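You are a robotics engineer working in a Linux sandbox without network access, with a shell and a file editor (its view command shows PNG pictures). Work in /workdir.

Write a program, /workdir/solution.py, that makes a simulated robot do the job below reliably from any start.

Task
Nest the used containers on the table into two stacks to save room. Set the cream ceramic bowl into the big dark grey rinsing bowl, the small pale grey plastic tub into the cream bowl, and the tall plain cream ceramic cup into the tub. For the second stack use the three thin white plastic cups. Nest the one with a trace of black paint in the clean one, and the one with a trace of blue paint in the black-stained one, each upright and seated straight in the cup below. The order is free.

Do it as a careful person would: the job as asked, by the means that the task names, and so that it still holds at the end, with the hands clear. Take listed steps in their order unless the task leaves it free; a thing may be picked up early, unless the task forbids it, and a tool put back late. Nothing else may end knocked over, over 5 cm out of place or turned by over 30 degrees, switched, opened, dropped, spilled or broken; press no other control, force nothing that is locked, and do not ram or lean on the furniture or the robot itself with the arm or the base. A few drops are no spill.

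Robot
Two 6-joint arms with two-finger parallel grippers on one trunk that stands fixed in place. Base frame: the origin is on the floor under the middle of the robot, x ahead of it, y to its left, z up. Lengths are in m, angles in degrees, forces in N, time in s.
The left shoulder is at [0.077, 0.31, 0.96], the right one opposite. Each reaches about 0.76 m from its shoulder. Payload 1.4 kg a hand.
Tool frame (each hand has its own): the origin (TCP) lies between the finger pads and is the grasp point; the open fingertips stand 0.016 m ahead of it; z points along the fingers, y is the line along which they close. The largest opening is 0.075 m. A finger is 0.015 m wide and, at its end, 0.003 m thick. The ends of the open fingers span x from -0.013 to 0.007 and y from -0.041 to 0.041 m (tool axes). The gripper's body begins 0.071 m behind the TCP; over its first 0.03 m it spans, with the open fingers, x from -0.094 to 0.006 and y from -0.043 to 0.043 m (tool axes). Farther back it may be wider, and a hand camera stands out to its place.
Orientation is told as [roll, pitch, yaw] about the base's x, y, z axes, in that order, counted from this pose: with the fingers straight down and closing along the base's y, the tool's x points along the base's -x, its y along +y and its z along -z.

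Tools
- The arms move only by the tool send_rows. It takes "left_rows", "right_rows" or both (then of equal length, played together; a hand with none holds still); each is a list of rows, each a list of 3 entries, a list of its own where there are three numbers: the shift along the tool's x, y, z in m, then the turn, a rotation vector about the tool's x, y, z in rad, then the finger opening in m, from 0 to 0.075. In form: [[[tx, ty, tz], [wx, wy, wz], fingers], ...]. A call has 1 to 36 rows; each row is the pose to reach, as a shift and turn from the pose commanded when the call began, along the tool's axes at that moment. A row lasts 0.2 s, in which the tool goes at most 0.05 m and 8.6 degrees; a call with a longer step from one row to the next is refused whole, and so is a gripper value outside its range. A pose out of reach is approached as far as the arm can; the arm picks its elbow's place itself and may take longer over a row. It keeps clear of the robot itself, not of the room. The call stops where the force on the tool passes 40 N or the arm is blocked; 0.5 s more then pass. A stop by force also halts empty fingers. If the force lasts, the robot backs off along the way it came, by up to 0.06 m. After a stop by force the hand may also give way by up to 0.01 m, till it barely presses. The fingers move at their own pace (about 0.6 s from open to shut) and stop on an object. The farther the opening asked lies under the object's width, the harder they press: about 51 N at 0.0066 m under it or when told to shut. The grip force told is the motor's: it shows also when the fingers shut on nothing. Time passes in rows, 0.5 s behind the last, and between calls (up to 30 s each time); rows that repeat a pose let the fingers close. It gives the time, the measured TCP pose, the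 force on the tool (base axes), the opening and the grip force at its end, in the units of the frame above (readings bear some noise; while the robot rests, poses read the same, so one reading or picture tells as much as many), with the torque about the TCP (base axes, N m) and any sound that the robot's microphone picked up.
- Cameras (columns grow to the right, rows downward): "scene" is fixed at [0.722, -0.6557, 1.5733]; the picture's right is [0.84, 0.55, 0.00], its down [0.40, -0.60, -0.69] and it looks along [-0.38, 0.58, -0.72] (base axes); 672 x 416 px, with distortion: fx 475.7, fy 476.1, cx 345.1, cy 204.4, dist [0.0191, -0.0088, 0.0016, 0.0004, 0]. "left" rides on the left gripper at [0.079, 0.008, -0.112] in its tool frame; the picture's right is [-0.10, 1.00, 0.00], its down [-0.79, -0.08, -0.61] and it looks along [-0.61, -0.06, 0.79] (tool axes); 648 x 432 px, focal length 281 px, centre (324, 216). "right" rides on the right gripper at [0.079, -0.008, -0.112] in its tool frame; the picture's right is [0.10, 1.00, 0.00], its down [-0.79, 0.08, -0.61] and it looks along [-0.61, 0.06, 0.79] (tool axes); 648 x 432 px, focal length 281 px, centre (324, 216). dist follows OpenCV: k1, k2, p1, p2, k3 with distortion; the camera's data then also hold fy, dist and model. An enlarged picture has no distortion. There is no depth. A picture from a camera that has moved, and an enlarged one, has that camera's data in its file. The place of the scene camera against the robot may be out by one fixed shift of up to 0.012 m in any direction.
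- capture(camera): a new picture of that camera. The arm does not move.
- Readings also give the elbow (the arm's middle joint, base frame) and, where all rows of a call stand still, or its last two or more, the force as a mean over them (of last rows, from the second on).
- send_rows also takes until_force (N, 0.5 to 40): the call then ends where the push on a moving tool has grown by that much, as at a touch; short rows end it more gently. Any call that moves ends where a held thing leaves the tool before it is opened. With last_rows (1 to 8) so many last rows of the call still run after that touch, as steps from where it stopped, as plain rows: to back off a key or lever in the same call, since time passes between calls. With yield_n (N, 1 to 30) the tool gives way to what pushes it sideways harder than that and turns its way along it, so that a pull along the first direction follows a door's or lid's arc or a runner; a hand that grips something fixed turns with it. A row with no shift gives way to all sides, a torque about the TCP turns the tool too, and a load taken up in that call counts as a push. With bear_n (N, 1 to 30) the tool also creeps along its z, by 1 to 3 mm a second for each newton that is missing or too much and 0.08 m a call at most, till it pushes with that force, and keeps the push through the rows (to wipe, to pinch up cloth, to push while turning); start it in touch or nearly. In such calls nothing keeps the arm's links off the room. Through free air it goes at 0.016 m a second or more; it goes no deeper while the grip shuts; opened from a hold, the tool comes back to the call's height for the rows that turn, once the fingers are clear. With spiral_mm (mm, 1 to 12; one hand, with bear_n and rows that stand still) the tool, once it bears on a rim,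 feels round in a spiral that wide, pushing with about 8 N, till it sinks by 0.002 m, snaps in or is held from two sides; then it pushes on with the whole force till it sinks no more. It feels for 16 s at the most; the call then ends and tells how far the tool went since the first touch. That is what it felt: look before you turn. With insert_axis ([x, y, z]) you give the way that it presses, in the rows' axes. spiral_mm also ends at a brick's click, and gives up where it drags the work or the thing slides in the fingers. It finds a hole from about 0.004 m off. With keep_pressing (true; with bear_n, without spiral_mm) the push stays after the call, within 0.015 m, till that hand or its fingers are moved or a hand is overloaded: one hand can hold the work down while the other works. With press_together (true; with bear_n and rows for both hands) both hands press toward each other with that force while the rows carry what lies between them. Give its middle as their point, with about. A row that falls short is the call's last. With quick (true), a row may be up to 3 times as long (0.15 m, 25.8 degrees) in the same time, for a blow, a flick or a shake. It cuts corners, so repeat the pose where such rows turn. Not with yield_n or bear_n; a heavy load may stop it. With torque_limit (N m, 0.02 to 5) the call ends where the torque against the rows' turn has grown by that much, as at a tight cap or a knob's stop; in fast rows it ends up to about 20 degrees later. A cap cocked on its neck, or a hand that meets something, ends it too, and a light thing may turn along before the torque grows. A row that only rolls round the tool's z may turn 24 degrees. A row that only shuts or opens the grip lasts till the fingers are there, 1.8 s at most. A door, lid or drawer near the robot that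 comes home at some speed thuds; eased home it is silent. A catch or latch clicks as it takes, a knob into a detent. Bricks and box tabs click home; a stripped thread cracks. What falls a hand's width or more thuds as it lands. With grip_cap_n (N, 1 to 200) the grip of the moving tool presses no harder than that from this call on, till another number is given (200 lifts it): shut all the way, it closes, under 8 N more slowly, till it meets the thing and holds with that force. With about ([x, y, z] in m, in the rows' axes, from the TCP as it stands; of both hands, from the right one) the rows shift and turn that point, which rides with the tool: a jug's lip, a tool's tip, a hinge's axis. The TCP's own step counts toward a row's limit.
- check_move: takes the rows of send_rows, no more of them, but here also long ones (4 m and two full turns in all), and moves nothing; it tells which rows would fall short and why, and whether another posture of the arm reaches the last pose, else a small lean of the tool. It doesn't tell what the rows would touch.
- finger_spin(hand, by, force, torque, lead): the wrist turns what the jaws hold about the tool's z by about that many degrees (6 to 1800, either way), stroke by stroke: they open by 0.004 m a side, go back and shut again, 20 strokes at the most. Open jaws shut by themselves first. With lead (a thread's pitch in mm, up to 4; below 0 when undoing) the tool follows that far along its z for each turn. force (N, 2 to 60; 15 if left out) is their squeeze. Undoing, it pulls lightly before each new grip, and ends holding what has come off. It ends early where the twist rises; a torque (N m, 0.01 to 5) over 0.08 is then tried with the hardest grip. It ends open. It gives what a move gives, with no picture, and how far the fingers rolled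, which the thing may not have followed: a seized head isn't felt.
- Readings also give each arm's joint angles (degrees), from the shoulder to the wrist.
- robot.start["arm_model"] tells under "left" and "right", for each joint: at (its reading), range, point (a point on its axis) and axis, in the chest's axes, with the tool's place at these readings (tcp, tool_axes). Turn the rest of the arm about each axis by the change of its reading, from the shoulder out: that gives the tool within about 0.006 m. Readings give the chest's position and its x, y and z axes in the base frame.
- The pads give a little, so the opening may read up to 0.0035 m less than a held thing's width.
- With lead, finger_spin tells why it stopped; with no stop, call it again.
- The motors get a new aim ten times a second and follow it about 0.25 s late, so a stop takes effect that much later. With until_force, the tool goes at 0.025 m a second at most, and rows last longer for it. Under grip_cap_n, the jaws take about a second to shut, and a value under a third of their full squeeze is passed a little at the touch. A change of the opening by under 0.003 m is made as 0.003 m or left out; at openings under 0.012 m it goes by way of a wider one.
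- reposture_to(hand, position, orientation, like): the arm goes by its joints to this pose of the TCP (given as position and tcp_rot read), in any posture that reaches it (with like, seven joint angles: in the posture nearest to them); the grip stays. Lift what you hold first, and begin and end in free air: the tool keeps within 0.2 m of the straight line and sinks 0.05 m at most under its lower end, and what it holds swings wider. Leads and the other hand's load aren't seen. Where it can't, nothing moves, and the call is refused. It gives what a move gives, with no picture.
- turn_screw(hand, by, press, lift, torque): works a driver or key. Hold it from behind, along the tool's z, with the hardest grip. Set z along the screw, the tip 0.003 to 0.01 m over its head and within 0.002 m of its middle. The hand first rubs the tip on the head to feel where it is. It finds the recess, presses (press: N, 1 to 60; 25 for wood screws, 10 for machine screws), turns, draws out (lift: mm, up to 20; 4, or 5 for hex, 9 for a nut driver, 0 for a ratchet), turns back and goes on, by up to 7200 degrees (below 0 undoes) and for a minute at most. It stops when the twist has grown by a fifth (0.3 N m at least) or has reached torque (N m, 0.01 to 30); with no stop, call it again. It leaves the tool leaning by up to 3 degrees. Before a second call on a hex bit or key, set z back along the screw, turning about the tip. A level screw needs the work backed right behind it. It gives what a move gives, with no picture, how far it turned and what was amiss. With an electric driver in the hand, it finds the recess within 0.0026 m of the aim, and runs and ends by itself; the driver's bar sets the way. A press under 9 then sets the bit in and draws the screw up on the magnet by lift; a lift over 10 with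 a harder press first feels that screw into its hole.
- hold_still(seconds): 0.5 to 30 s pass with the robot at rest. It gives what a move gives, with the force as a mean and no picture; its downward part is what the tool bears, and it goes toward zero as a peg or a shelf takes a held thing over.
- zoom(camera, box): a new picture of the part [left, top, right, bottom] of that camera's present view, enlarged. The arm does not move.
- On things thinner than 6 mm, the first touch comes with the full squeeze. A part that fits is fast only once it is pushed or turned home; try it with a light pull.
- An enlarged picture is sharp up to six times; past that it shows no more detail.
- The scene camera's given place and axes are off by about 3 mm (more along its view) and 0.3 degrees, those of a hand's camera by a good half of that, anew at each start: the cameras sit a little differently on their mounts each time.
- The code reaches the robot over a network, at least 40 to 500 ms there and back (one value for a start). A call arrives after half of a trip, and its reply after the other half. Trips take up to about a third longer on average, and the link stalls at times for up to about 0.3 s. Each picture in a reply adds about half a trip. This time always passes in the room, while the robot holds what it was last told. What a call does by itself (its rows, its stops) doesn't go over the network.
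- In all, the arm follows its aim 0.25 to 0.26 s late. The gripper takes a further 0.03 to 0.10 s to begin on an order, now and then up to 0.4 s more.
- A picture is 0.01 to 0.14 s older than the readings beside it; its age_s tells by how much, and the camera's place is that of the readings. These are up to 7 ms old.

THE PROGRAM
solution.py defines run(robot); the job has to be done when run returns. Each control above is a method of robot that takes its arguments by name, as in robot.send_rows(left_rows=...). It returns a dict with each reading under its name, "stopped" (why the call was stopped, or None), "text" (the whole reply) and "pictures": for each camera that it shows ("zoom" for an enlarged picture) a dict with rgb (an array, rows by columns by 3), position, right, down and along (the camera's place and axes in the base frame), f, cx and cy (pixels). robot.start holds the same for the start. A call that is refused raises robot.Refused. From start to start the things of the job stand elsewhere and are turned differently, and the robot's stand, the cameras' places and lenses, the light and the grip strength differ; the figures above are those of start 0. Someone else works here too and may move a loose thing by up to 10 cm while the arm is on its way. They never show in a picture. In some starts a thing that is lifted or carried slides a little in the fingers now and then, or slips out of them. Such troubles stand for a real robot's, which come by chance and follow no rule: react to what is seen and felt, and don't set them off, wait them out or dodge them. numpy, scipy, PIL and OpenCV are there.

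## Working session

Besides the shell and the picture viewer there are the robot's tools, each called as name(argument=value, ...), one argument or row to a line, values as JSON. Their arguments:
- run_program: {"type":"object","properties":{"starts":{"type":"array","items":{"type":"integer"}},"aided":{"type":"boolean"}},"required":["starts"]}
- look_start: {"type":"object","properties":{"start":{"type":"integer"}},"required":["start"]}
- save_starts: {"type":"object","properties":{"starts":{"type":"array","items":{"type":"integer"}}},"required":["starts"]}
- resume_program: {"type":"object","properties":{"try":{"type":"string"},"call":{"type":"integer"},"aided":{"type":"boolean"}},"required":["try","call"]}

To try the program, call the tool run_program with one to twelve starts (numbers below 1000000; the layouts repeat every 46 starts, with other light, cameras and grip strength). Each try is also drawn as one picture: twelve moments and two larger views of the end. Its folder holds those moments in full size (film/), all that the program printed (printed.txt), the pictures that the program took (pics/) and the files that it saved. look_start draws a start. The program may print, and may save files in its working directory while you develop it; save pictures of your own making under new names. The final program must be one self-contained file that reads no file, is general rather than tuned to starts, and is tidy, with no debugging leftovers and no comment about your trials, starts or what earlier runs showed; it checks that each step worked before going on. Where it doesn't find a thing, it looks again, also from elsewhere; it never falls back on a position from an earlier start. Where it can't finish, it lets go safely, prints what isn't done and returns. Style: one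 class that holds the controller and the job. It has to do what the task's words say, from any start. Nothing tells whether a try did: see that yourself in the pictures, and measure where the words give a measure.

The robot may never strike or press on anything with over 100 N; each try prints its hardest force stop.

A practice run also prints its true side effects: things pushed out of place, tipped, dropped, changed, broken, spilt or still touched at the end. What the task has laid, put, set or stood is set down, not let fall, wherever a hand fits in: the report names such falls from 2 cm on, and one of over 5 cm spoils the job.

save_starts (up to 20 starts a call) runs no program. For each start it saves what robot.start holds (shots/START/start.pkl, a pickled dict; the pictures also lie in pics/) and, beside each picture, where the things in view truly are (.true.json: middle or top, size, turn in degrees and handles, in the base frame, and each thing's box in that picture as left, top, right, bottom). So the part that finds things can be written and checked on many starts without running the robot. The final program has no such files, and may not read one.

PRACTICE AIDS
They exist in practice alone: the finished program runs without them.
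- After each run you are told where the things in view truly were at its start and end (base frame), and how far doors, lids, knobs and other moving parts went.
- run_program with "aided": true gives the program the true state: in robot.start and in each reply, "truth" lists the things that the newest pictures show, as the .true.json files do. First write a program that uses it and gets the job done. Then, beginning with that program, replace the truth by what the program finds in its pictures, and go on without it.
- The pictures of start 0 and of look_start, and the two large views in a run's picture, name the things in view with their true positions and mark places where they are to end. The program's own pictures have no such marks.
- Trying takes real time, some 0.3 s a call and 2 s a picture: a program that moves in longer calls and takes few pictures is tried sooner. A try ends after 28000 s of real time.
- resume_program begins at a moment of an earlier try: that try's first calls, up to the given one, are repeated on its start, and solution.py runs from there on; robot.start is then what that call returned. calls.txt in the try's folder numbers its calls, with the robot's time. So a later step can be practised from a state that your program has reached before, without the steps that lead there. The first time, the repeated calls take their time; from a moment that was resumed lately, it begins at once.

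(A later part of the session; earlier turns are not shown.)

```bash
cd /workdir && cat src/c_arm.py src/d_head.py
```

```text
# --------------------------------------------------------------------------------------- gripper and arm

# A finger in slices along the tool's z: z, least x, greatest x, thickness.
FINGER = np.array([[0.016, -0.005, 0.007, 0.003], [0.006, -0.012, 0.008, 0.0045], [-0.005, -0.020, 0.009, 0.007],
                   [-0.020, -0.030, 0.011, 0.011], [-0.034, -0.041, 0.012, 0.016], [-0.047, -0.060, 0.013, 0.020],
                   [-0.060, -0.087, 0.015, 0.023], [-0.074, -0.087, 0.015, 0.023]])
FINE_FINGER = np.stack([np.interp(np.linspace(0, 5, 16), range(len(FINGER)), c) for c in FINGER.T], 1)
# Flat fingers that span more of a round wall than this squeeze it out as they shut.
LONGEST_BITE = 0.039
# The gripper's body, its motor, and the camera on its stalk.
HOUSING = np.concatenate([box_points(np.linspace(-0.094, 0.015, 5), np.linspace(-0.046, 0.046, 5), [-0.1, -0.068]),
                          box_points([-0.085, -0.003], [-0.04, 0.0, 0.04], [-0.135, -0.17, -0.2]),
                          *[box_points([x], [-0.019, 0.0, 0.019], [z]) for x, z in
                            ((0.025, -0.133), (0.05, -0.128), (0.071, -0.118), (0.087, -0.106), (0.099, -0.123),
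                             (0.084, -0.136))]])


def finger_points(side, width, slices=FINE_FINGER, count=3):
    z, back, front, thick = (column[:, None, None] for column in slices.T)
    x = back + (front - back) * np.linspace(0, 1, count)[:, None]
    y = side * (width / 2 + thick * np.array([0.0, 1.0]))
    return np.stack(np.broadcast_arrays(x, y, z), -1).reshape(-1, 3)


def both_fingers(width):
    return np.concatenate([finger_points(side, width) for side in (-1, 1)])


def clearance(points, things):
    """Least distance from each set of points to the walls and floors of containers."""
    least = np.full(points.shape[:-2], 1.0)
    for thing in things:
        form = thing.shape
        r, z = radial(thing, points)
        near = (r < form.radius + 0.06) & (z < 0.05)
        corners = np.vstack([form.wall, [0.0, -form.height]])
        lines = np.diff(corners, axis=0)
        offset = np.stack([r[near], z[near]], -1)[:, None] - corners[:-1]
        share = np.clip((offset * lines).sum(-1) / (lines ** 2).sum(-1), 0, 1)
        gaps = np.full(r.shape, 0.05)
        gaps[near] = np.linalg.norm(offset - share[..., None] * lines, axis=-1).min(-1) * form.oval
        gaps -= (r < wall_radius(form, z)) * min(form.radius - form.inner, 0.003)
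        least = np.minimum(least, gaps.min(-1))
    return least


def flare_of(form):
    return np.arctan2(form.radius - wall_radius(form, -form.pinch), form.pinch)


def up_the_wall(thing, tool):
    """The direction in which the fingers leave a container's wall."""
    out = unit(apply(inverse(thing.pose), tool[:3, 3]) * [1, 1, 0])
    return thing.pose[:3, :3] @ unit(UP + out * np.tan(flare_of(thing.shape)))


def pinch(form, side, tilt, depth, skew=0.0):
    """The tool's pose, in a container's frame, that holds the wall, and the opening that the wall takes up.

    side says which finger is outside, tilt leans the fingers forward in the plane of the wall, and depth is
    how far they reach down it.  skew turns them out of that plane, so that they meet the wall's near side.
    """
    flare = flare_of(form)
    out, down = np.array([np.cos(flare), 0, -np.sin(flare)]), -np.array([np.sin(flare), 0, np.cos(flare)])
    level = np.cross(side * out, down)
    c, s = np.cos(np.radians(tilt)), np.sin(np.radians(tilt))
    x, _, z = np.minimum(finger_points(1, 0.0, count=12), [FINGER[0, 2], 1, 1]).T
    along, deep = c * x - s * z, s * x + c * z
    depth = min(depth, LONGEST_BITE * c / max(s, 0.1))
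    patch = along[deep > deep.max() - depth]
    width = form.radius - np.sqrt(form.inner ** 2 - (np.ptp(patch) / 2) ** 2)
    middle = [form.radius, 0, 0] - out * width / 2
    place = middle + down * (depth - deep.max()) - level * ((patch.min() + patch.max()) / 2 - 0.002)
    tool = frame(place, np.column_stack([c * level + s * down, side * out, c * down - s * level]))
    skew = np.radians(skew)
    return motion(np.r_[0, 0, 0, -side * skew * UP], middle) @ tool, width + np.ptp(patch) * np.sin(skew)


def cover(view, points, margin):
    """Mark the hull of the points as not clear in the view."""
    if (apply(inverse(view.pose), points)[:, 2] > 0.005).all():
        hull = cv2.convexHull(np.rint(np.clip(project(view, points), -20000, 20000)).astype(np.int32))
        cv2.fillPoly(view.clear, [hull], 0)
        cv2.polylines(view.clear, [hull], True, 0, int(2 * margin + 1))


def cover_gripper(view, tool, width):
    margin = 3 + 0.012 * view.focal[0]
    for side in (-1, 1):
        for k in range(len(FINGER) - 1):
            cover(view, apply(tool, finger_points(side, width, FINGER[k:k + 2])), margin)
    half = max(0.046, width / 2 + 0.023)
    cover(view, apply(tool, box_points([-0.094, 0.015], [-half, half], [-0.1, -0.068])), margin)


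def arm_links(start, hand):
    """Link lengths and joint ranges, from the description that the robot gives."""
    told = start["arm_model"][hand]
    used = [0, 1, 3, 4, 5, 6]
    base, shoulder, elbow, wrist, side, last = np.array(told["point"])[used]
    x, _, z = np.array(told["tool_axes"])
    crossing = last + z * np.dot(side - last, z)
    upper, fore = elbow - shoulder, wrist - elbow
    bend = np.arccos(np.dot(unit(upper), unit(fore)))
    return Record(foot=np.array([base[0], base[1], shoulder[2]]) + start["chest position"],
                  shoulder=np.linalg.norm((shoulder - base)[:2]), upper=np.linalg.norm(upper),
                  fore=np.linalg.norm(fore), wrist=np.linalg.norm(crossing - wrist),
                  crook=np.radians(told["at"][3]) - bend, tool_length=np.dot(told["tcp"] - crossing, z),
                  tool_offset=np.dot(told["tcp"] - crossing, x), range=np.array(told["range"])[used],
                  sense=-1 if hand == "left" else 1)


def posture(links, tools):
    """The arm, elbow up, at tool poses: its joints' angles (degrees), places and axes, and the spare reach."""
    x, z = tools[..., :3, 0], tools[..., :3, 2]
    crossing = tools[..., :3, 3] - links.tool_length * z - links.tool_offset * x
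    outward = unit((crossing - links.foot) * [1, 1, 0])
    hinge = np.cross(UP, outward)

    def in_plane(angle):
        return np.sin(angle)[..., None] * outward + np.cos(angle)[..., None] * UP

    swing = np.arctan2(outward[..., 1], outward[..., 0])
    pitch = np.arctan2((z * outward).sum(-1), z[..., 2]) % (2 * np.pi)
    shoulder, wrist = links.foot + links.shoulder * outward, crossing - links.wrist * in_plane(pitch)
    out, high = ((wrist - shoulder) * outward).sum(-1), (wrist - shoulder)[..., 2]
    span, upper, fore = np.hypot(out, high), links.upper, links.fore
    bend = np.arccos(np.clip((span ** 2 - upper ** 2 - fore ** 2) / (2 * upper * fore), -1, 1))
    lift = np.arctan2(out, high) - np.arctan2(fore * np.sin(bend), upper + fore * np.cos(bend))
    elbow = bend + links.crook
    sway = np.pi / 2 - links.sense * np.arcsin(np.clip((z * hinge).sum(-1), -1, 1))
    pin = in_plane(pitch + np.pi / 2)
    roll = np.arctan2((np.cross(pin, x) * z).sum(-1), (pin * x).sum(-1))
    angles = np.stack([links.sense * swing, lift, elbow, pitch - lift - elbow, sway, links.sense * roll], -1)
    places = np.broadcast_arrays(links.foot, shoulder, shoulder + upper * in_plane(lift), wrist, crossing, crossing)
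    axes = np.broadcast_arrays(UP, hinge, hinge, hinge, pin, z)
    return Record(angles=np.degrees(angles), places=np.stack(places, -2), axes=np.stack(axes, -2), swing=swing,
                  outward=outward, spare=upper + fore - span)


def reach_to(links, poses):
    return np.linalg.norm(poses[..., :2, 3] - links.foot[:2], axis=-1)


def off_the_body(links, tools):
    """How far the gripper keeps off the column that its arm turns on, and off the stand under that."""
    x, y, z = np.moveaxis(apply(tools, HOUSING) - links.foot, -1, 0)
    column = np.hypot(np.hypot(x, y), np.maximum(z - 0.024, 0)) - 0.053
    stand = np.hypot(np.maximum(x - 0.108, 0), np.maximum(z + 0.085, 0))
    return np.minimum(column, stand).min(-1)


def shortfall(value, wanted):
    """A cost that grows from 0 to 1 as a value drops from what is wanted to 0, and is endless under that."""
    return np.where(value < 0, np.inf, np.clip(1 - value / wanted, 0, 1) ** 2)


def blend(start, end, shares):
    """Poses on the straight way between two."""
    return nudged(start, np.asarray(shares)[:, None] * twist_between(start, end))


def swing_between(links, start, end, count=25):
    """Poses on the way between two that goes round the arm's first joint."""
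    swings = [posture(links, pose).swing for pose in (start, end)]
    ends = [motion(np.r_[0, 0, 0, -swing * UP], links.foot) @ pose for swing, pose in zip(swings, (start, end))]
    twists = np.outer(np.linspace(*swings, count), np.r_[0, 0, 0, UP])
    return motion(twists, links.foot) @ blend(*ends, np.linspace(0, 1, count))


def paced(way, spare, step, degrees):
    """Poses, one for each row, that run along a way with a soft start and stop.

    spare is the reach that is left at each pose: near full stretch the elbow has to swing far for a short
    step, and the hand keeps to its way only if it goes slowly there.
    """
    twists = twist_between(way[:-1], way[1:])
    rows = np.max([np.linalg.norm(twists[:, :3], axis=1) / step,
                   np.linalg.norm(twists[:, 3:], axis=1) / np.radians(degrees),
                   np.abs(np.diff(3.2 / np.sqrt(np.maximum(spare, 0.008))))], 0)
    run = np.r_[0, np.cumsum(rows + 1e-9)]
    count = np.arange(int(run[-1]) + 2)
    speed = np.minimum(np.minimum(count + 1, count[::-1] + 1), 2)
    at = np.interp(np.cumsum(speed) / speed.sum() * run[-1], run, np.arange(len(way)))
    index = np.minimum(at.astype(int), len(way) - 2)
    return nudged(way[index], (at - index)[:, None] * twists[index])


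def heading(yaw, tilt):
    """Tool axes that lean the fingers by tilt (degrees) from straight down toward the direction yaw (rad)."""
    yaw, tilt = np.broadcast_arrays(yaw, np.radians(tilt))
    return turn(yaw[..., None] * UP) @ turn(tilt[..., None] * np.array([0.0, -1.0, 0.0])) @ TOOL_DOWN


# ------------------------------------------------------------------------------------------ the controller

KINDS = ("basin", "bowl", "tub", "mug", "cup", "cup", "cup")
JOB = (("bowl", "basin"), ("tub", "bowl"), ("mug", "tub"), ("black cup", "clean cup"), ("blue cup", "black cup"))
# Spread of what the readings don't tell: six joint offsets, a shift of the whole arm, and a local rest.
LOCAL_ERROR = doubt_of(0.002, 0.45)
ARM_ERROR = block_diag(np.diag(np.radians([0.4, 0.4, 1.0, 3.5, 2.0, 3.0]) ** 2), np.eye(3) * 0.012 ** 2, LOCAL_ERROR)
TILTS = (20, 10, 30, 0, 40, 50, 55, 60, 65, 70)
# Grips as a share of the full depth and a skew: the firm one carries a thing, the others only serve to drag it.
FIRM_GRIP, ANY_GRIP = [(1.0, 0)], list(product((1.0, 0.7, 0.5), (0, 15, 30, 45)))
# How far from an arm's foot a thing is handy, and from where on it may be too far to nest a plastic cup in it.
HANDY_REACH, NESTING_REACH = 0.6, 0.67
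# A load may sag in the fingers, which then have to point more steeply down and so reach less far.
SAG = frame(np.zeros(3), turn(np.radians([0.0, 5.0, 0.0])))
WIDE_GAP, NARROW_GAP = 0.03, 0.014
RELEASE_GAPS = (0.026, 0.018, 0.012)
EMPTY_WIDTH = 0.0012
TRAVEL_HEIGHT = TABLE + 0.19
# Metres and degrees for each row.
BRISK, CAREFUL, GENTLE = (0.036, 6.5), (0.022, 5.0), (0.008, 2.5)


class Setback(Exception):
    """A step didn't turn out as it should."""


class Nester:
    """Drives the two arms and does the job."""

    def __init__(self, robot):
        self.robot = robot
        self.last = robot.start
        self.things = []
        self.lost = [[standing(kind)] for kind in KINDS]
        self.job = JOB
        self.whole_scene = None
        self.chart = None
        self.searched = False
        self.tried = Counter()
        self.stopovers = Counter()
        self.scene_shift = np.zeros(3)
        self.arms = [self.make_arm(hand) for hand in HANDS]

    def make_arm(self, hand):
        arm = Record(hand=hand, links=arm_links(self.last, hand), opening=0.075, load=None, grip=None, origin=None,
                     error=np.zeros(len(ARM_ERROR)), doubt=ARM_ERROR.copy(), tied=False, parked=False, barred=[])
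        arm.seen_at = self.reading(arm)
        arm.mount = inverse(arm.seen_at) @ make_view(self.last["pictures"][hand]).pose
        return arm

    # ------------------------------------------------------------------------------- where the hands are

    def reading(self, arm):
        axes = Rotation.from_euler("xyz", self.last[arm.hand + "_tcp_rot"], degrees=True).as_matrix()
        return frame(self.last[arm.hand + "_position"], axes @ TOOL_DOWN)

    def width(self, arm):
        return self.last[arm.hand + "_width"]

    @staticmethod
    def nearness(arm, readings):
        """How much of the local error that was seen last still holds at these poses."""
        twist = twist_between(arm.seen_at, readings)
        return np.exp(-np.linalg.norm(twist[..., :3], axis=-1) / 0.2 - np.linalg.norm(twist[..., 3:], axis=-1))

    def error_slopes(self, arm, readings):
        """The twist of the tool that each of the arm's errors makes."""
        joints = posture(arm.links, readings)
        swung = np.concatenate([np.cross(joints.axes, readings[..., None, :3, 3] - joints.places), joints.axes], -1)
        shift = np.broadcast_to(np.eye(6, 3), readings.shape[:-2] + (6, 3))
        local = self.nearness(arm, readings)[..., None, None] * np.eye(6)
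        return np.concatenate([np.swapaxes(swung, -1, -2), shift, local], -1)

    def on_map(self, arm, readings):
        return nudged(readings, self.error_slopes(arm, readings) @ arm.error)

    def as_read(self, arm, tools):
        """What the arm would read with its tool at these poses on the map."""
        readings = tools
        for _ in range(3):
            readings = nudged(tools, -self.error_slopes(arm, readings) @ arm.error)
        return readings

    def tool(self, arm):
        return self.on_map(arm, self.reading(arm))

    def spare_reach(self, arm, tools):
        """The reach that is left at poses, both as the arm reads them and as it stands."""
        return np.minimum(posture(arm.links, self.as_read(arm, tools)).spare, posture(arm.links, tools).spare - 0.005)

    def strain(self, arm, tools):
        """How awkward poses are for an arm; endless where it can't take them."""
        readings = self.as_read(arm, tools)
        angles = posture(arm.links, np.array([tools, readings])).angles
        room = np.minimum(angles - arm.links.range[:, 0], arm.links.range[:, 1] - angles).min((0, -1))
        twisted = ((angles[0, ..., 4] - 90) / 90) ** 2 + (angles[0, ..., 5] / 150) ** 2
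        nears = [np.linalg.norm(twist_between(pose, readings) * [10, 10, 10, 1, 1, 1], axis=-1) for pose in arm.barred]
        return shortfall(room - 2, 15) + 2 * shortfall(self.spare_reach(arm, tools) - 0.003, 0.03) + twisted \
            + 3 * shortfall(off_the_body(arm.links, readings) - 0.022, 0.03) \
            + sum(shortfall(near - 0.3, 0.2) for near in nears)

    # --------------------------------------------------------------------------------------------- moving

    def send(self, arm, readings):
        """Play poses as rows.  They count from where the tool is read, so its lag is made up for.

        False if the rows ended early for a harmless reason: at a known limit, or as open fingers came off a thing.
        """
        origin = self.reading(arm)
        arm.parked = False
        for first in range(0, len(readings), 36):
            part = readings[first:first + 36]
            rows = [[step[:3, 3].tolist(), turn_of(step[:3, :3]).tolist(), float(arm.opening)]
                    for step in inverse(origin) @ part]
            self.last = self.robot.send_rows(**{arm.hand + "_rows": rows})
            origin, stopped = part[-1], self.last["stopped"]
            if arm.load:
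                before, arm.load.pose = arm.load.pose, self.tool(arm) @ arm.grip
                if self.width(arm) < EMPTY_WIDTH:
                    arm.load.pose = blend(before, arm.load.pose, [0.5])[0]
                    self.give_up_place(arm.load, "slipped out of the fingers")
            if stopped and (arm.load or "left the tool" not in stopped):
                raise Setback(f"the {arm.hand} hand was {stopped}")
            short = "out of reach" in self.last["text"] and np.linalg.norm((self.reading(arm) - origin)[:3, 3]) > 0.015
            if short and np.isfinite(self.strain(arm, self.tool(arm))):
                arm.barred += [origin, self.reading(arm)]
                raise Setback(f"the {arm.hand} hand can't get to where it was sent")
            if stopped or short:
                return False
        return True

    def follow(self, arm, way, pace):
        """Go along poses on the map; where the rows end early, go on toward a pose a little farther along."""
        way = [self.tool(arm), *way]
        way = np.concatenate([blend(one, other, np.arange(1, 6) / 5) for one, other in zip(way, way[1:])])
        for _ in range(5):
            way = np.concatenate([[self.tool(arm)], way])
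            if self.send(arm, paced(self.as_read(arm, way), self.spare_reach(arm, way), *pace)):
                break
            reached = np.linalg.norm(twist_between(self.tool(arm), way), axis=1).argmin()
            way = way[min(reached + 10, len(way) - 1):]

    def settle(self, arm, goal, tolerance=0.001, tries=4):
        """Correct small misses, which the joints' friction leaves."""
        for _ in range(tries):
            miss = twist_between(self.tool(arm), goal)
            if np.linalg.norm(miss[:3]) < tolerance and np.linalg.norm(miss[3:]) < 10 * tolerance:
                break
            self.follow(arm, [goal], GENTLE)

    def open_to(self, arm, opening):
        arm.opening = opening
        self.send(arm, np.array([self.reading(arm)] * 4))

    def within_reach(self, arm, tools):
        """The poses, drawn toward the arm where they lie beyond its reach."""
        for _ in range(3):
            lacking = np.maximum(0.006 - self.spare_reach(arm, tools), 0)
            tools = shifted(tools, -lacking[..., None] * posture(arm.links, tools).outward)
        return tools

    def standing_things(self, *but):
        held = [arm.load for arm in self.arms]
        return [thing for thing in self.things if thing not in held and thing not in but]

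    def routes(self, arm, start, goal):
        """Ways between two poses, each as legs up, across and down; the lowest come first."""
        middle = swing_between(arm.links, start, goal, 3)[1]
        outward = posture(arm.links, middle).outward
        neutral = frame(arm.links.foot + 0.38 * outward, heading(np.arctan2(outward[1], outward[0]), 30.0))
        crossings = [swing_between(arm.links, start, goal)]
        if not arm.load:
            crossings.append(np.concatenate([swing_between(arm.links, start, neutral, 13),
                                             swing_between(arm.links, neutral, goal, 13)]))
        far = np.linalg.norm(start[:2, 3] - goal[:2, 3]) > 0.15
        lowest = TRAVEL_HEIGHT if self.lost or (far and not arm.load) else min(start[2, 3], goal[2, 3])
        for across in crossings:
            for height in lowest + np.arange(0, 0.15, 0.015):
                lifts = np.outer([1, 0.75, 0.5, 0.25, 0], np.maximum(height - across[:, 2, 3], 0))
                levels = self.within_reach(arm, shifted(across, lifts[..., None] * UP))
                raised = levels[np.isfinite(self.strain(arm, levels)).argmax(0), range(len(across))]
                yield [blend(start, raised[0], [0.5, 1]), raised, blend(raised[-1], goal, [0.5, 1])]

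    def travel(self, arm, goal):
        """Go through free air to a pose, no higher than is needed to clear what stands on the way."""
        for other in self.arms:
            if other is not arm and not other.parked and not other.load:
                self.park(other)
        self.take_route(arm, goal)

    def headroom(self, arm, tools):
        """How far the gripper and its load keep off the containers and off what may lie on the table."""
        points = np.concatenate([HOUSING, both_fingers(arm.opening)[::3]])
        if arm.load:
            points = np.concatenate([points, apply(arm.grip, skin(arm.load.shape))])
        points = apply(tools, points)
        return np.minimum(clearance(points, self.standing_things()), points[..., 2].min(-1) - TABLE - 0.012)

    def take_route(self, arm, goal):
        best, least = None, np.inf
        for legs in self.routes(arm, self.tool(arm), goal):
            unreachable = np.isinf(self.strain(arm, legs[1][1:-1])).sum()
            cost = max(0.028 - self.headroom(arm, legs[1]).min(), 0) + 0.01 * unreachable
            if cost < least - 0.002:
                best, least = legs, cost
            if least < 0.002:
                break
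        for leg in best:
            if np.abs(twist_between(self.tool(arm), leg[-1])).max() > 0.008:
                self.follow(arm, leg, CAREFUL if arm.load else BRISK)

    def rise(self, arm, height):
        goal = self.within_reach(arm, shifted(self.tool(arm), height * UP))
        for _ in range(3):
            self.follow(arm, [goal], GENTLE)
            if goal[2, 3] - self.tool(arm)[2, 3] < min(0.008, height / 2):
                break

    def stand_back(self, arm, tool):
        """A free pose behind this one, from where the camera sees what is under it, and past the load."""
        ahead = unit(-tool[:3, 0] * [1, 1, 0])
        aside = unit(tool[:3, 1] * [1, 1, 0]) * (-np.sign(arm.grip[1, 3]) if arm.load else 0)
        steps = box_points([0.1, 0.07, 0.04, 0.0], [0.07, 0.035, 0.0], [0.0, 0.03, 0.06])
        tools = self.within_reach(arm, shifted(tool, steps @ np.array([-ahead, aside, UP])))
        cost = self.strain(arm, tools) + 4 * shortfall(self.headroom(arm, tools) - 0.012, 0.02)
        return tools[np.argmin(np.minimum(cost, 100) + steps @ [-12, -10, 10])]

    def park(self, arm):
        """Swing an arm aside, out of the way of the other one and of the scene camera."""
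        yaw = -arm.links.sense * np.radians(75)
        place = arm.links.foot + [0.27 * np.cos(yaw), 0.27 * np.sin(yaw), 0.06]
        self.take_route(arm, self.on_map(arm, frame(place, heading(yaw, 5.0))))
        arm.parked = True
```

```bash
cd /workdir && cat src/e_see.py
```

```text
    # --------------------------------------------------------------------------------------------- seeing

    def scene_view(self, box=None):
        if box is None:
            view = make_view(self.robot.capture(camera="scene")["pictures"]["scene"])
        else:
            view = make_view(self.robot.zoom(camera="scene", box=[int(v) for v in box])["pictures"]["zoom"])
        view.pose = shifted(view.pose, self.scene_shift)
        cube = box_points(*[[-0.028, 0.028]] * 3)
        for arm in self.arms:
            tool = self.tool(arm)
            cover_gripper(view, tool, self.width(arm))
            cover(view, apply(tool, HOUSING[HOUSING[:, 0] < 0.02]), 2)
            places = posture(arm.links, tool).places
            for one, other in zip(places[:4], places[1:5]):
                cover(view, np.concatenate([one + cube, other + cube]), 2)
        return view

    def close_up(self, point, radius):
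        """An enlarged scene picture of what lies round a point; None where the camera doesn't see it."""
        whole = self.whole_scene
        middle = project(whole, point)
        if np.any(middle < 0) or np.any(middle > whole.size):
            return None
        half = radius * whole.focal[0] / np.linalg.norm(point - whole.pose[:3, 3])
        half = np.clip(half / whole.size[1], 1 / 12, 1 / 2) * whole.size
        middle = np.clip(middle, half, whole.size - half)
        return self.scene_view(np.r_[middle - half, middle + half])

    def close_up_of(self, thing):
        return self.close_up(thing.pose[:3, 3] - UP * thing.shape.height / 3, thing.shape.radius + 0.03)

    def look(self, arm):
        """Take a picture with a hand's camera, and by it tie the arm to the map and check its load."""
        view = make_view(self.robot.capture(camera=arm.hand)["pictures"][arm.hand])
        reading = view.pose @ inverse(arm.mount)
        kept = np.r_[np.ones(9), np.full(6, min(self.nearness(arm, reading), 0.9))]
        arm.error, arm.doubt, arm.seen_at = arm.error * kept, arm.doubt * np.outer(kept, kept), reading
        arm.doubt[9:, 9:] += (1 - kept[-1] ** 2) * LOCAL_ERROR
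        tool = self.on_map(arm, reading)
        view.pose = tool @ arm.mount
        cover_gripper(view, tool, self.width(arm))
        if arm.load:
            self.measure_grip(arm, view, tool)
        slopes = self.error_slopes(arm, reading)
        doubt = slopes @ arm.doubt @ slopes.T
        held = [arm.load] if arm.load else []
        result = locate(view, self.standing_things(), held, doubt, tool[:3, 3])
        if result.support > (0.35 if arm.tied else 0.45) and result.count > (30 if arm.tied else 150):
            gain = arm.doubt @ slopes.T @ np.linalg.inv(doubt)
            arm.error = arm.error - gain @ result.twist
            arm.doubt = arm.doubt + gain @ (result.doubt - doubt) @ gain.T
            arm.tied = True
            tool = self.on_map(arm, reading)
            view.pose = tool @ arm.mount
        if arm.load:
            arm.load.pose = tool @ arm.grip
        view.result = result  # DEV
        return view

    def measure_grip(self, arm, view, tool):
        """See how the load sits in the fingers."""
        arm.load.pose = tool @ arm.grip
        axes = block_diag(tool[:3, :3], tool[:3, :3])
        doubt = axes @ doubt_of([0.004, 0.002, 0.004], [3, 6, 4]) @ axes.T
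        near, far = (locate(view, [arm.load], self.things, scale * doubt, tool[:3, 3]) for scale in (1, 6))
        result = far if far.support > max(near.support + 0.08, 0.47) else near
        view.grip_result = result  # DEV
        if result.support > 0.42:
            arm.load.pose = result.move @ arm.load.pose
            arm.grip = inverse(tool) @ arm.load.pose

    def stack_of(self, thing):
        """A thing and all that stand in it."""
        return [thing] + [t for guest in self.things if guest.host is thing for t in self.stack_of(guest)]

    @staticmethod
    def base_of(thing):
        while thing.host:
            thing = thing.host
        return thing

    def check_place(self, view, thing):
        """Whether the view shows a thing's stack where the map has it (None if it can't tell); refines the map."""
        stack = self.stack_of(self.base_of(thing))
        leans = lean_of(stack[0].pose) > 3
        doubt = doubt_of(0.004, 3) if leans else doubt_of([0.004, 0.004, 0.0015], [0.3, 0.3, 3])
        result = locate(view, stack, self.things, doubt)
        view.place_result = result  # DEV
        if result.count < 25:
            return None
        if result.support < 0.4:
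            return False
        for member in stack:
            member.pose = result.move @ member.pose
        if len(stack) > 1:
            self.measure(view, stack[-1], doubt_of(0.001, [1, 1, 0.1]))
        return True

    def measure(self, view, thing, doubt):
        """Fit one thing by itself; False if the view doesn't show it well."""
        result = locate(view, [thing], self.things, doubt)
        view.measure_result = result  # DEV
        if result.count < 50 or result.support < 0.5:
            return False
        thing.pose = result.move @ thing.pose
        return True

    def confirm(self, arm, thing):
        """Look whether a thing still stands in its place; the scene camera helps where the hand's is in doubt."""
        seen = self.check_place(self.look(arm), thing)
        if seen:
            return
        view = self.close_up_of(self.base_of(thing))
        in_scene = self.check_place(view, thing) if view else None
        if seen is False and in_scene is not False:
            self.last = self.robot.hold_still(seconds=1.0)
            arm.doubt[9:, 9:] += 4 * LOCAL_ERROR
            seen = self.check_place(self.look(arm), thing)
        if seen is False and in_scene:
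            raise Setback(f"the {arm.hand} hand's camera can't make out the {thing.name}")
        if not seen and False in (seen, in_scene):
            self.give_up_place(self.base_of(thing), "is no longer where it was")

    def cross_check(self, thing, host):
        """How far the scene camera sees a held thing off its place on the map, level and against its host."""
        view = self.close_up_of(thing)
        if view is None:
            return np.zeros(3)
        held = locate(view, [thing], self.things, doubt_of([0.004, 0.004, 0.0015], [2, 2, 0.1]))
        below = locate(view, self.stack_of(self.base_of(host)), self.things,
                       doubt_of([0.004, 0.004, 0.0015], [0.3, 0.3, 2]), host.pose[:3, 3])
        if min(held.count, below.count) < 40 or held.support < 0.6 or below.support < 0.45:
            return np.zeros(3)
        return (apply(held.move, foot_of(thing)) - foot_of(thing) - below.twist[:3]) * [1, 1, 0]

    def viewpoint(self, point, distance=0.25, steepest=25, arms=None, around=0, roll=0):
        """An arm and a pose from which its camera sees a point from high above.

        The camera hangs under a hand that reaches far out, so it gets a steep view there only if the hand may roll.
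        """
        grid = np.array(list(product(range(0, 71, 10), range(10, 41, 5), (-25, -12, 0, 12, 25),
                                     {0, 0.6 * roll, 0.8 * roll, roll}, {0, -roll / 7, -roll / 3.5})))
        tilt, off, yaw, rolled, aside = grid.T
        in_tool = unit(np.stack([-np.tan(np.radians(off)), np.tan(np.radians(aside)), np.ones(len(grid))], -1))
        best = None
        for arm in arms or self.arms:
            way = point - arm.links.foot
            axes = heading(np.arctan2(way[1], way[0]) + np.radians(yaw + around), tilt) \
                @ turn(np.outer(np.radians(rolled), UP))
            sight = (axes @ in_tool[..., None])[..., 0]
            tools = frame(point - distance * sight - axes @ arm.mount[:3, 3], axes)
            slant = np.round(np.degrees(np.arccos(-sight[:, 2])))
            unfit = (slant < steepest) | (slant > 70) | (tools[:, 2, 3] < (TRAVEL_HEIGHT if roll else TABLE + 0.135))
            cost = self.strain(arm, tools) + slant / (10 if roll else 25) + ((off - 20) / 15) ** 2 \
                + (aside / 35) ** 2 + np.where(unfit, np.inf, 0) + 0.3 * arm.parked
            if best is None or cost.min() < best[0]:
                best = cost.min(), arm, tools[cost.argmin()]
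        if np.isinf(best[0]):
            return self.viewpoint(point, distance + 0.08, steepest, arms, around, roll) if distance < 0.6 else None
        return best[1:]

    def look_at(self, point, **options):
        """Move an empty hand to where its camera sees a point, and look; None if no hand gets there."""
        self.empty_hands()
        found = self.viewpoint(point, **options)
        if found is None:
            return None
        if not found[0].tied:
            self.tie(found[0])
            found = self.viewpoint(point, **options)
        return found and self.look_from(*found)

    def look_from(self, arm, pose):
        arm.opening = 0.075
        self.travel(arm, pose)
        return self.look(arm)

    def tie(self, arm):
        """Find out an arm's errors from views of the whole map."""
        places = np.array([thing.pose[:3, 3] for thing in self.standing_things()])
        nearest = places[np.argsort(np.linalg.norm(places - arm.links.foot, axis=1))]
        for point, distance in ((nearest[:4].mean(0), 0.34), (nearest[:2].mean(0), 0.28), (places.mean(0), 0.4)):
            found = None if arm.tied else self.viewpoint(point, distance, arms=[arm])
            if found:
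                self.look_from(*found)
        if not arm.tied:
            raise Setback(f"the {arm.hand} hand's camera doesn't show the containers")

    # ------------------------------------------------------------------------------------------ searching

    def forget(self, thing):
        """Take a thing, with what stands in it, off the map."""
        stack = self.stack_of(thing)
        for arm in self.arms:
            if arm.load is thing:
                arm.load = None
        self.things = [other for other in self.things if other not in stack]
        self.lost.append(stack)
        thing.host = None
        if len(stack) == 1:
            thing.pose = stood_up(thing.pose, thing.shape, thing.pose[:3, 3] + UP)

    def give_up_place(self, thing, why):
        """Break off the step, because a thing has to be looked for."""
        self.forget(thing)
        self.searched = False
        raise Setback(f"the {thing.name} {why}")

    def has_room(self, guess):
        """Whether a guessed container stands clear of the known ones, and within the arms' range."""
        return all(apart(guess, t) > 0.9 * (guess.shape.radius * guess.shape.oval + t.shape.radius * t.shape.oval)
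                   for t in self.standing_things()) \
            and any(reach_to(arm.links, guess.pose) < 0.82 for arm in self.arms)

    def identify(self, view, stack):
        """The move that lays a guessed stack on what the view shows; None if it shows no such stack."""
        result = locate(view, stack, self.things, doubt_of([0.005, 0.005, 0.006], [0.3, 0.3, 8]))
        stack = moved(stack, result.move)
        if result.count > 60 and result.support > (0.55 if len(stack) == 1 else 0.48) \
                and abs(foot_of(stack[0])[2] - TABLE) < 0.02 and self.has_room(stack[0]) \
                and has_its_colour(view, stack[-1], self.things + stack[:-1]):
            return result.move
        return None

    def search(self, view, area=WORK_AREA, enlarge=False):
        """Put those of the lost containers on the map that a view shows."""
        guesses = [guess for stack in self.lost for guess in candidates(view, stack, 4, area, self.standing_things())]
        tried = []
        for guess in sorted(guesses, key=lambda g: -g.support):
            stack = moved(guess.stack, guess.move)
            again = any(t.kind == stack[0].kind and apart(t, stack[0]) < 0.004 for t in tried)
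            if guess.stack in self.lost and guess.support > 0.3 and self.has_room(stack[0]) and not again:
                tried.append(stack[0])
                near = self.close_up_of(stack[0]) if enlarge else view
                move = self.identify(near, stack) if near else None
                if move is not None:
                    for thing in guess.stack:
                        thing.pose = move @ guess.move @ thing.pose
                    self.regain(guess.stack)

    def regain(self, stack):
        """Put a stack back on the map.  A cup could be any of the three, so it has to be named anew."""
        self.lost.remove(stack)
        self.things += stack
        if len(stack) == 1:
            stack[0].name, stack[0].marks = stack[0].kind, np.zeros(3)

    def search_fallen(self, view, place):
        """Look near a place for lost containers that lean or lie; a find has to fit a view from close by, too."""
        for stack in [stack for stack in self.lost if len(stack) == 1 and stack[0].pose[:2, 3].any()]:
            guesses = tumbled(view, stack[0].kind, place, self.things)[:8]
            near = self.look_at(guesses[0].pose[:3, 3], distance=0.26) if guesses else None
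            best, support = None, 0.45
            for guess in guesses if near else []:
                sight = np.r_[unit(guess.pose[:3, 3] - view.pose[:3, 3]), 0, 0, 0]
                second = locate(near, [guess], self.things, doubt_of(0.006, 5) + np.outer(sight, sight) * 0.025 ** 2)
                guess.pose = second.move @ guess.pose
                first = locate(view, [guess], self.things, doubt_of(0.002, 1))
                if second.count > 50 and min(first.support, second.support) > support \
                        and could_rest(guess, self.things):
                    best, support = guess.pose, min(first.support, second.support)
                say("      fallen", guess.pose[:3, 3] * 1000, round(lean_of(guess.pose)), round(first.support, 2), round(second.support, 2), second.count, could_rest(guess, self.things))  # DEV
            if best is not None:
                stack[0].pose = best
                self.regain(stack)

    def review(self):
        """Bring the map up to date: what fell or was moved may have pushed other things."""
        for thing in [thing for thing in self.things if not thing.host]:
            view, pose = self.close_up_of(thing), thing.pose
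            if view and lean_of(pose) < 3 and self.check_place(view, thing) is False:
                self.forget(thing)
                self.search(self.whole_scene, enlarge=True)
                for stack in [stack for stack in self.lost if stack[0] is thing]:
                    self.regain(stack)

    def empty_hands(self):
        for arm in self.arms:
            if arm.load:
                self.put_down(arm)

    def clear_the_view(self):
        """Swing both arms aside and take a picture of the whole table."""
        self.empty_hands()
        for arm in self.arms:
            if not arm.parked:
                self.park(arm)
        self.whole_scene, self.chart = self.scene_view(), None

    def survey(self):
        """Make the map."""
        self.clear_the_view()
        self.search(self.whole_scene, enlarge=True)
        if self.things:
            self.scene_shift = UP * np.median([TABLE - foot_of(thing)[2] for thing in self.things])
            self.whole_scene.pose = shifted(self.whole_scene.pose, self.scene_shift)
        for thing in self.things:
            thing.pose = stood_up(shifted(thing.pose, self.scene_shift), thing.shape, self.whole_scene.pose[:3, 3])
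        for thing in self.things:
            view = self.close_up_of(thing) if thing.kind == "cup" else None
            if view:
                thing.marks = floor_marks(view, thing, self.things)

    def searches(self):
        """Look for what is lost, first near by and then farther off; yields after each look."""
        def around(place):
            return [(middle - 0.18, middle + 0.18) for middle in place[:2]]

        places = [stack[0].pose[:3, 3] for stack in self.lost if stack[0].pose[:2, 3].any()]
        for arm, place in product([arm for arm in self.arms if arm.load], places):
            yield self.search(self.look(arm), around(place))
            self.take_route(arm, self.stand_back(arm, self.tool(arm)))
            yield self.search(self.look(arm), around(place))
        self.clear_the_view()
        if places:
            self.review()
        yield self.search(self.whole_scene, enlarge=True)
        farther = [place + step for step in box_points([-0.14, 0.14], [-0.14, 0.14], [0]) for place in places]
        if not all(stack[0].pose[:2, 3].any() for stack in self.lost):
            farther += list(box_points([0.38, 0.66], [-0.42, -0.14, 0.14, 0.42], [TABLE]))
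        for group in (places, farther):
            self.clear_the_view()
            views = []
            for place in group:
                view = self.close_up(place, 0.2)
                if view:
                    yield self.search(view, around(place), enlarge=True)
                    view.fields.clear()
                    views.append((view, place))
            for view, place in views:
                yield self.search_fallen(view, place)
            for place in group:
                view = self.look_at(place, distance=0.33)
                if view:
                    yield self.search(view, around(place))
                    yield self.search_fallen(view, place)

    def find_lost(self):
        """Search; a stack that isn't found whole may have lost its top, which is then looked for by itself."""
        for _ in self.searches():
            if not self.lost:
                break
        tops = [stack.pop() for stack in self.lost if len(stack) > 1]
        for top in tops:
            self.forget(top)
        self.searched = not tops
```

```bash
cd /workdir && sed -n 1,270p src/f_job.py
```

```text
    # ------------------------------------------------------------------------------------------- planning

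    def risk(self, arm, tools, opening, things):
        """The cost of tool poses: strain on the arm, and nearness of the gripper to things and to the table."""
        cost = self.strain(arm, tools)
        able = np.isfinite(cost)
        housing, fingers = apply(tools[able], HOUSING), apply(tools[able], both_fingers(opening))
        cost[able] += 4 * shortfall(clearance(housing, things) - 0.008, 0.027) \
            + 6 * shortfall(housing[..., 2].min(-1) - TABLE - 0.008, 0.045) \
            + 2 * shortfall(clearance(fingers, things) - 0.0005, 0.012)
        return cost

    @staticmethod
    def spun(pose, count=72):
        """A container's pose, turned about its own axis in even steps."""
        return pose @ frame(np.zeros(3), turn(np.outer(np.linspace(0, 2 * np.pi, count, endpoint=False), UP)))

    @staticmethod
    def seat(thing, host):
        """The pose of a thing that stands in its host."""
        foot = foot_of(host)
        hub = foot + host.shape.hub * host.pose[:3, 2]
        return frame([hub[0], hub[1], foot[2] + thing.shape.seat + thing.shape.height])

    @staticmethod
    def is_inside(thing, host):
        """Whether a thing's foot is in the mouth of a host."""
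        off_axis, height = radial(host, foot_of(thing))
        return off_axis < 0.4 * host.shape.radius and height < -0.005

    def is_seated(self, thing, host):
        """Whether a thing stands upright in its host, and as deep as it goes."""
        miss = apply(inverse(host.pose), foot_of(thing)) + UP * (host.shape.height - thing.shape.seat)
        height, lean = (0.006, 4.0) if thing.kind == "cup" else (0.008, 8.0)
        return np.linalg.norm(miss[:2]) < 0.015 and abs(miss[2]) < height and lean_of(thing.pose) < lean

    def approach_gap(self, thing):
        """How much wider than the wall the fingers open: only a little where a host's wall is next to it."""
        hosts = [other for other in self.standing_things(thing) if apart(thing, other) < other.shape.radius]
        rim = apply(thing.pose, ring(thing.shape, thing.shape.radius, 0.0))
        return NARROW_GAP if clearance(rim[None], hosts)[0] < 0.029 else WIDE_GAP

    def pick_costs(self, arm, thing, hold, opening):
        tools, others = self.spun(thing.pose) @ hold, self.standing_things(thing)
        cost = self.risk(arm, tools, opening, others)
        able = np.isfinite(cost)
        hovers = self.within_reach(arm, shifted(tools[able], 0.05 * thing.pose[:3, 2] - 0.06 * tools[able, :3, 2]))
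        cost[able] += 0.3 * self.risk(arm, hovers, opening, others)
        return tools, cost

    def place_costs(self, arm, thing, pose, hold, width):
        tools = self.spun(pose) @ hold
        cost = self.risk(arm, tools, width + RELEASE_GAPS[-1], self.standing_things(thing))
        sagged = np.minimum(shortfall(self.spare_reach(arm, tools @ SAG) - 0.003, 0.02), 1)
        return tools, cost + 0.5 * self.strain(arm, shifted(tools, 0.07 * UP)) + 1.5 * sagged

    def plan(self, thing, pose, grips=FIRM_GRIP):
        """The best pinch that serves to lift a thing and, if a pose is given, to set it down there."""
        best, gap = Record(cost=np.inf), self.approach_gap(thing)
        for (share, skew), arm, tilt, side in product(grips, self.arms, TILTS, (-1, 1)):
            choice = (thing, arm, tilt, side)
            cost = ((tilt - 20) / 30) ** 2 + 0.2 * arm.parked + 5 * (1 - share) ** 2 + (skew / 25) ** 2 \
                + 0.5 * self.tried[choice] ** 2
            if cost < best.cost:
                hold, width = pinch(thing.shape, side, tilt, share * thing.shape.pinch, skew)
                tools, picks = self.pick_costs(arm, thing, hold, width + gap)
                cost += picks.min()
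            if cost < best.cost and pose is not None:
                cost += self.place_costs(arm, thing, pose, hold, width)[1].min()
            if cost < best.cost:
                chosen = inverse(thing.pose) @ tools[picks.argmin()]
                square = chosen @ inverse(hold) @ pinch(thing.shape, side, tilt, share * thing.shape.pinch)[0]
                best = Record(cost=cost, arm=arm, thing=thing, width=width, opening=width + gap, choice=choice,
                              hold=chosen, shut_hold=square, spot=None, drags=False)
        return best

    def plan_from(self, thing, start, pose):
        """The plan that would hold if a thing stood elsewhere."""
        kept, thing.pose = thing.pose, start
        plan = self.plan(thing, pose)
        thing.pose = kept
        return plan

    def free_spots(self, thing, place, farthest, arms):
        """Poses on the table, round a place, in which a thing can stand, and how ill each suits it and the arms."""
        form = thing.shape
        steps = box_points(*[np.linspace(-farthest, farthest, 37)] * 2, [0.0])
        places, lengths = np.r_[place[:2], TABLE + form.height] + steps, np.linalg.norm(steps, axis=1)
        edge, clutter = read_chart(self.chart, places)
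        costs = 5 * lengths + 4 * shortfall(edge - form.wall[-1, 0] - 0.01, 0.03) \
            + 12 * shortfall(clutter, form.radius + 0.025) \
            + sum(25 * np.maximum(reach_to(arm.links, frame(places)) - HANDY_REACH, 0) for arm in arms)
        for other in self.standing_things(thing):
            gaps = (radial(other, places)[0] - other.shape.radius) * other.shape.oval - form.radius
            costs += 4 * shortfall(gaps - 0.008, 0.03)
        keep = np.isfinite(costs) & (lengths <= farthest)
        return frame(places[keep]), costs[keep]

    @staticmethod
    def best_spots(poses, costs, spacing, count):
        """The cheapest of some poses that lie well apart, each with its cost."""
        chosen = []
        for k in np.argsort(costs)[:np.isfinite(costs).sum()]:
            if len(chosen) < count and all(np.linalg.norm(poses[k] - pose) > spacing for pose, _ in chosen):
                chosen.append((poses[k], costs[k]))
        return chosen

    def drag_plans(self, thing, farthest, arms=()):
        """Plans that draw a thing to other spots, just over the table; the most promising come first."""
        plan, others = self.plan(thing, None, ANY_GRIP), self.standing_things(thing)
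        if np.isinf(plan.cost):
            return []
        poses, costs = self.free_spots(thing, thing.pose[:3, 3], farthest, {plan.arm, *arms})
        ways = (poses - thing.pose)[:, :3, 3] * [1, 1, 0]
        costs[np.linalg.norm(ways, axis=1) < 0.025] = np.inf
        for share in (0.25, 0.5, 0.75, 1.0):
            passed = shifted(thing.pose, share * ways)
            costs += 0.25 * self.risk(plan.arm, passed @ plan.hold, plan.opening, others) \
                + shortfall(clearance(apply(passed, skin(thing.shape)), others) - 0.005, 0.02) \
                + 3 * shortfall(read_chart(self.chart, passed[:, :3, 3])[1], thing.shape.radius + 0.01)
        return [plan.but(spot=pose, fuss=cost, drags=True) for pose, cost in self.best_spots(poses, costs, 0.03, 6)]

    def carry_plans(self, thing, arm):
        """Plans that carry a thing to other spots on the table, which an arm can reach."""
        first = self.plan(thing, None)
        if np.isinf(first.cost):
            return []
        spots = self.best_spots(*self.free_spots(thing, thing.pose[:3, 3], 0.55, {first.arm, arm}), 0.06, 12)
        plans = [self.plan(thing, pose).but(spot=pose, fuss=cost + 1) for pose, cost in spots]
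        return [plan for plan in plans if np.isfinite(plan.cost)]

    def plan_stopover(self, thing, goal, limit):
        """The best plan that brings a thing to a spot from which its goal costs less than a limit; else None."""
        last, best, least = self.plan_from(thing, goal, None), None, np.inf
        if last.cost >= limit or self.stopovers[thing] > 3:
            return None
        for plan in self.drag_plans(thing, 0.125, [last.arm]) + self.carry_plans(thing, last.arm):
            # A drag out of an awkward place is of use even if another stopover has to follow it.
            onward = min(self.plan_from(thing, plan.spot, goal).cost, 12 if plan.drags and plan.cost > 3 else np.inf)
            cost = plan.cost + plan.fuss + onward
            if max(plan.cost, onward) < limit and cost < least:
                best, least = plan, cost
        return best

    def plan_step(self, thing, host):
        """The plan for the next grip: to nest a thing, or first to bring it or its host to a handier spot."""
        goal = self.seat(thing, host)
        direct = self.plan(thing, goal)
        if direct.cost < 7 or is_fallen(thing) or foot_of(thing)[2] > TABLE + 0.008:
            return direct
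        plan = self.plan_stopover(thing, goal, direct.cost - 2)
        far = all(reach_to(arm.links, host.pose) > NESTING_REACH for arm in self.arms)
        may_move = host.kind == "cup" and not host.host and self.stopovers[host] < (2 if np.isinf(direct.cost) else 1)
        if not plan and far and may_move:
            plan = next(iter(self.drag_plans(host, 0.038)), None)
        return plan or direct

    def effort(self, job):
        """Roughly how hard the steps of the job are in this order."""
        named, total = {thing.name: thing for thing in self.things}, 0.0
        poses = [thing.pose for thing in self.things]
        for guest, host in job:
            thing, goal = named[guest], self.seat(named[guest], named[host])
            cost = self.plan(thing, goal).cost
            if cost > 8:
                last = self.plan_from(thing, goal, None)
                nearest = min(self.arms, key=lambda arm: reach_to(arm.links, thing.pose))
                cost = min(cost, 30 if np.isinf(last.cost) else 8 + last.cost + 3 * (last.arm is not nearest))
            thing.pose, total = goal, total + cost
        for thing, pose in zip(self.things, poses):
            thing.pose = pose
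        return total

    def choose_order(self):
        """Nest the plastic cups first if the other stack would stand in the way of that."""
        if len(self.standing_things()) == len(KINDS) and len(self.open_steps()) == len(JOB):
            cups_first = JOB[3:] + JOB[:3]
            self.job = cups_first if self.effort(cups_first) < self.effort(JOB) - 2 else JOB

    # --------------------------------------------------------------------------------- picking and placing

    def grasp(self, plan):
        """Bring the fingers round a thing's wall and shut them."""
        arm, thing, depth = plan.arm, plan.thing, plan.thing.shape.pinch

        def goal(out, back=0.0):
            tool = thing.pose @ plan.hold
            return self.within_reach(arm, shifted(tool, out * up_the_wall(thing, tool) - back * tool[:3, 2]))

        self.tried[plan.choice] += 1
        arm.opening = plan.opening
        self.travel(arm, goal(depth + 0.03, 0.06))
        self.confirm(arm, thing)
        self.follow(arm, [goal(depth + 0.016)], CAREFUL)
        self.settle(arm, goal(depth + 0.012), 0.003)
        self.confirm(arm, thing)
        self.follow(arm, [goal(depth / 2)], GENTLE)
        self.follow(arm, [goal(0.0)], GENTLE)
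        self.settle(arm, goal(0.0), 0.002, 1)
        self.confirm(arm, thing)
        self.note("grasp", arm, (inverse(goal(0.0)) @ self.tool(arm))[:3, 3])  # DEV
        if np.linalg.norm((self.tool(arm) - goal(0.0))[:3, 3]) > 0.012:
            raise Setback(f"the fingers don't get round the wall of the {thing.name}")
        self.open_to(arm, 0.0)
        if not EMPTY_WIDTH < self.width(arm) < plan.width + 0.012:
            self.open_to(arm, plan.opening)
            raise Setback(f"the fingers didn't get hold of the {thing.name}")
        # Shutting turns the wall square to the fingers and draws it to the middle between them.
        arm.load, arm.origin = thing, thing.pose
        arm.grip = inverse(self.tool(arm)) @ thing.pose @ plan.hold @ inverse(plan.shut_hold)
        arm.grip[1, 3] = inverse(plan.shut_hold)[1, 3]
        thing.pose, thing.host = self.tool(arm) @ arm.grip, None
        self.note_load_change(arm)

    @staticmethod
    def note_load_change(arm):
        """A change of load bends the arm anew."""
        arm.doubt[:6, :6] += np.diag(np.radians([0.05, 0.15, 0.2, 0.6, 0.6, 0.4]) ** 2)

    def carrying_poses(self, arm, pose):
        """Chooses how to turn the load for setting it down; gives the tool's pose as a function of the load's place."""
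        tools, costs = self.place_costs(arm, arm.load, pose, inverse(arm.grip), self.width(arm))
        if np.isinf(costs.min()):
            return None
        chosen = tools[costs.argmin(), :3, :3]

        def tool_for(place):
            axes = chosen @ arm.grip[:3, :3]
            lean = np.cross(axes[:, 2], UP)
            return frame(place, turn(unit(lean) * np.arcsin(np.linalg.norm(lean))) @ axes) @ inverse(arm.grip)

        return tool_for

    def place(self, arm, host):
        """Set the load into its host."""
        thing = arm.load
        tool_for = self.carrying_poses(arm, self.seat(thing, host))
        if tool_for is None:
            self.put_down(arm)
            raise Setback(f"the {thing.name} can't be set into the {host.name} as it is held")
        depth, bias = host.shape.height - thing.shape.seat, np.zeros(3)
        step, play = (0.005, 0.0012) if thing.kind == "cup" else (0.009, 0.003)

        def goal(rise):
            return self.within_reach(arm, tool_for(self.seat(thing, host)[:3, 3] - bias + rise * UP))

        def miss(rise):
            return foot_of(thing) + bias - apply(self.seat(thing, host), (rise - thing.shape.height) * UP)

        def is_level(rise):
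            return abs(miss(rise)[2]) < 0.0035

        def go_to(rise, tries):
            """Gives the sum of the misses, which is how far the arm has been strained."""
            strained = np.zeros(3)
            for _ in range(tries):
                if is_level(rise) and np.linalg.norm(miss(rise)[:2]) < play:
                    break
                aim = miss(0.0)[2] if is_level(rise) else rise
                self.follow(arm, [goal(aim)], GENTLE)
                self.note("down", arm, np.r_[miss(rise), rise])  # DEV
                strained += miss(aim)
            return strained

        def look_again():
            self.confirm(arm, host)
            if self.spare_reach(arm, tool_for(self.seat(thing, host)[:3, 3] + depth * UP)) < 0:
                raise Setback(f"the {host.name} is out of reach as the {thing.name} now hangs in the fingers")
```

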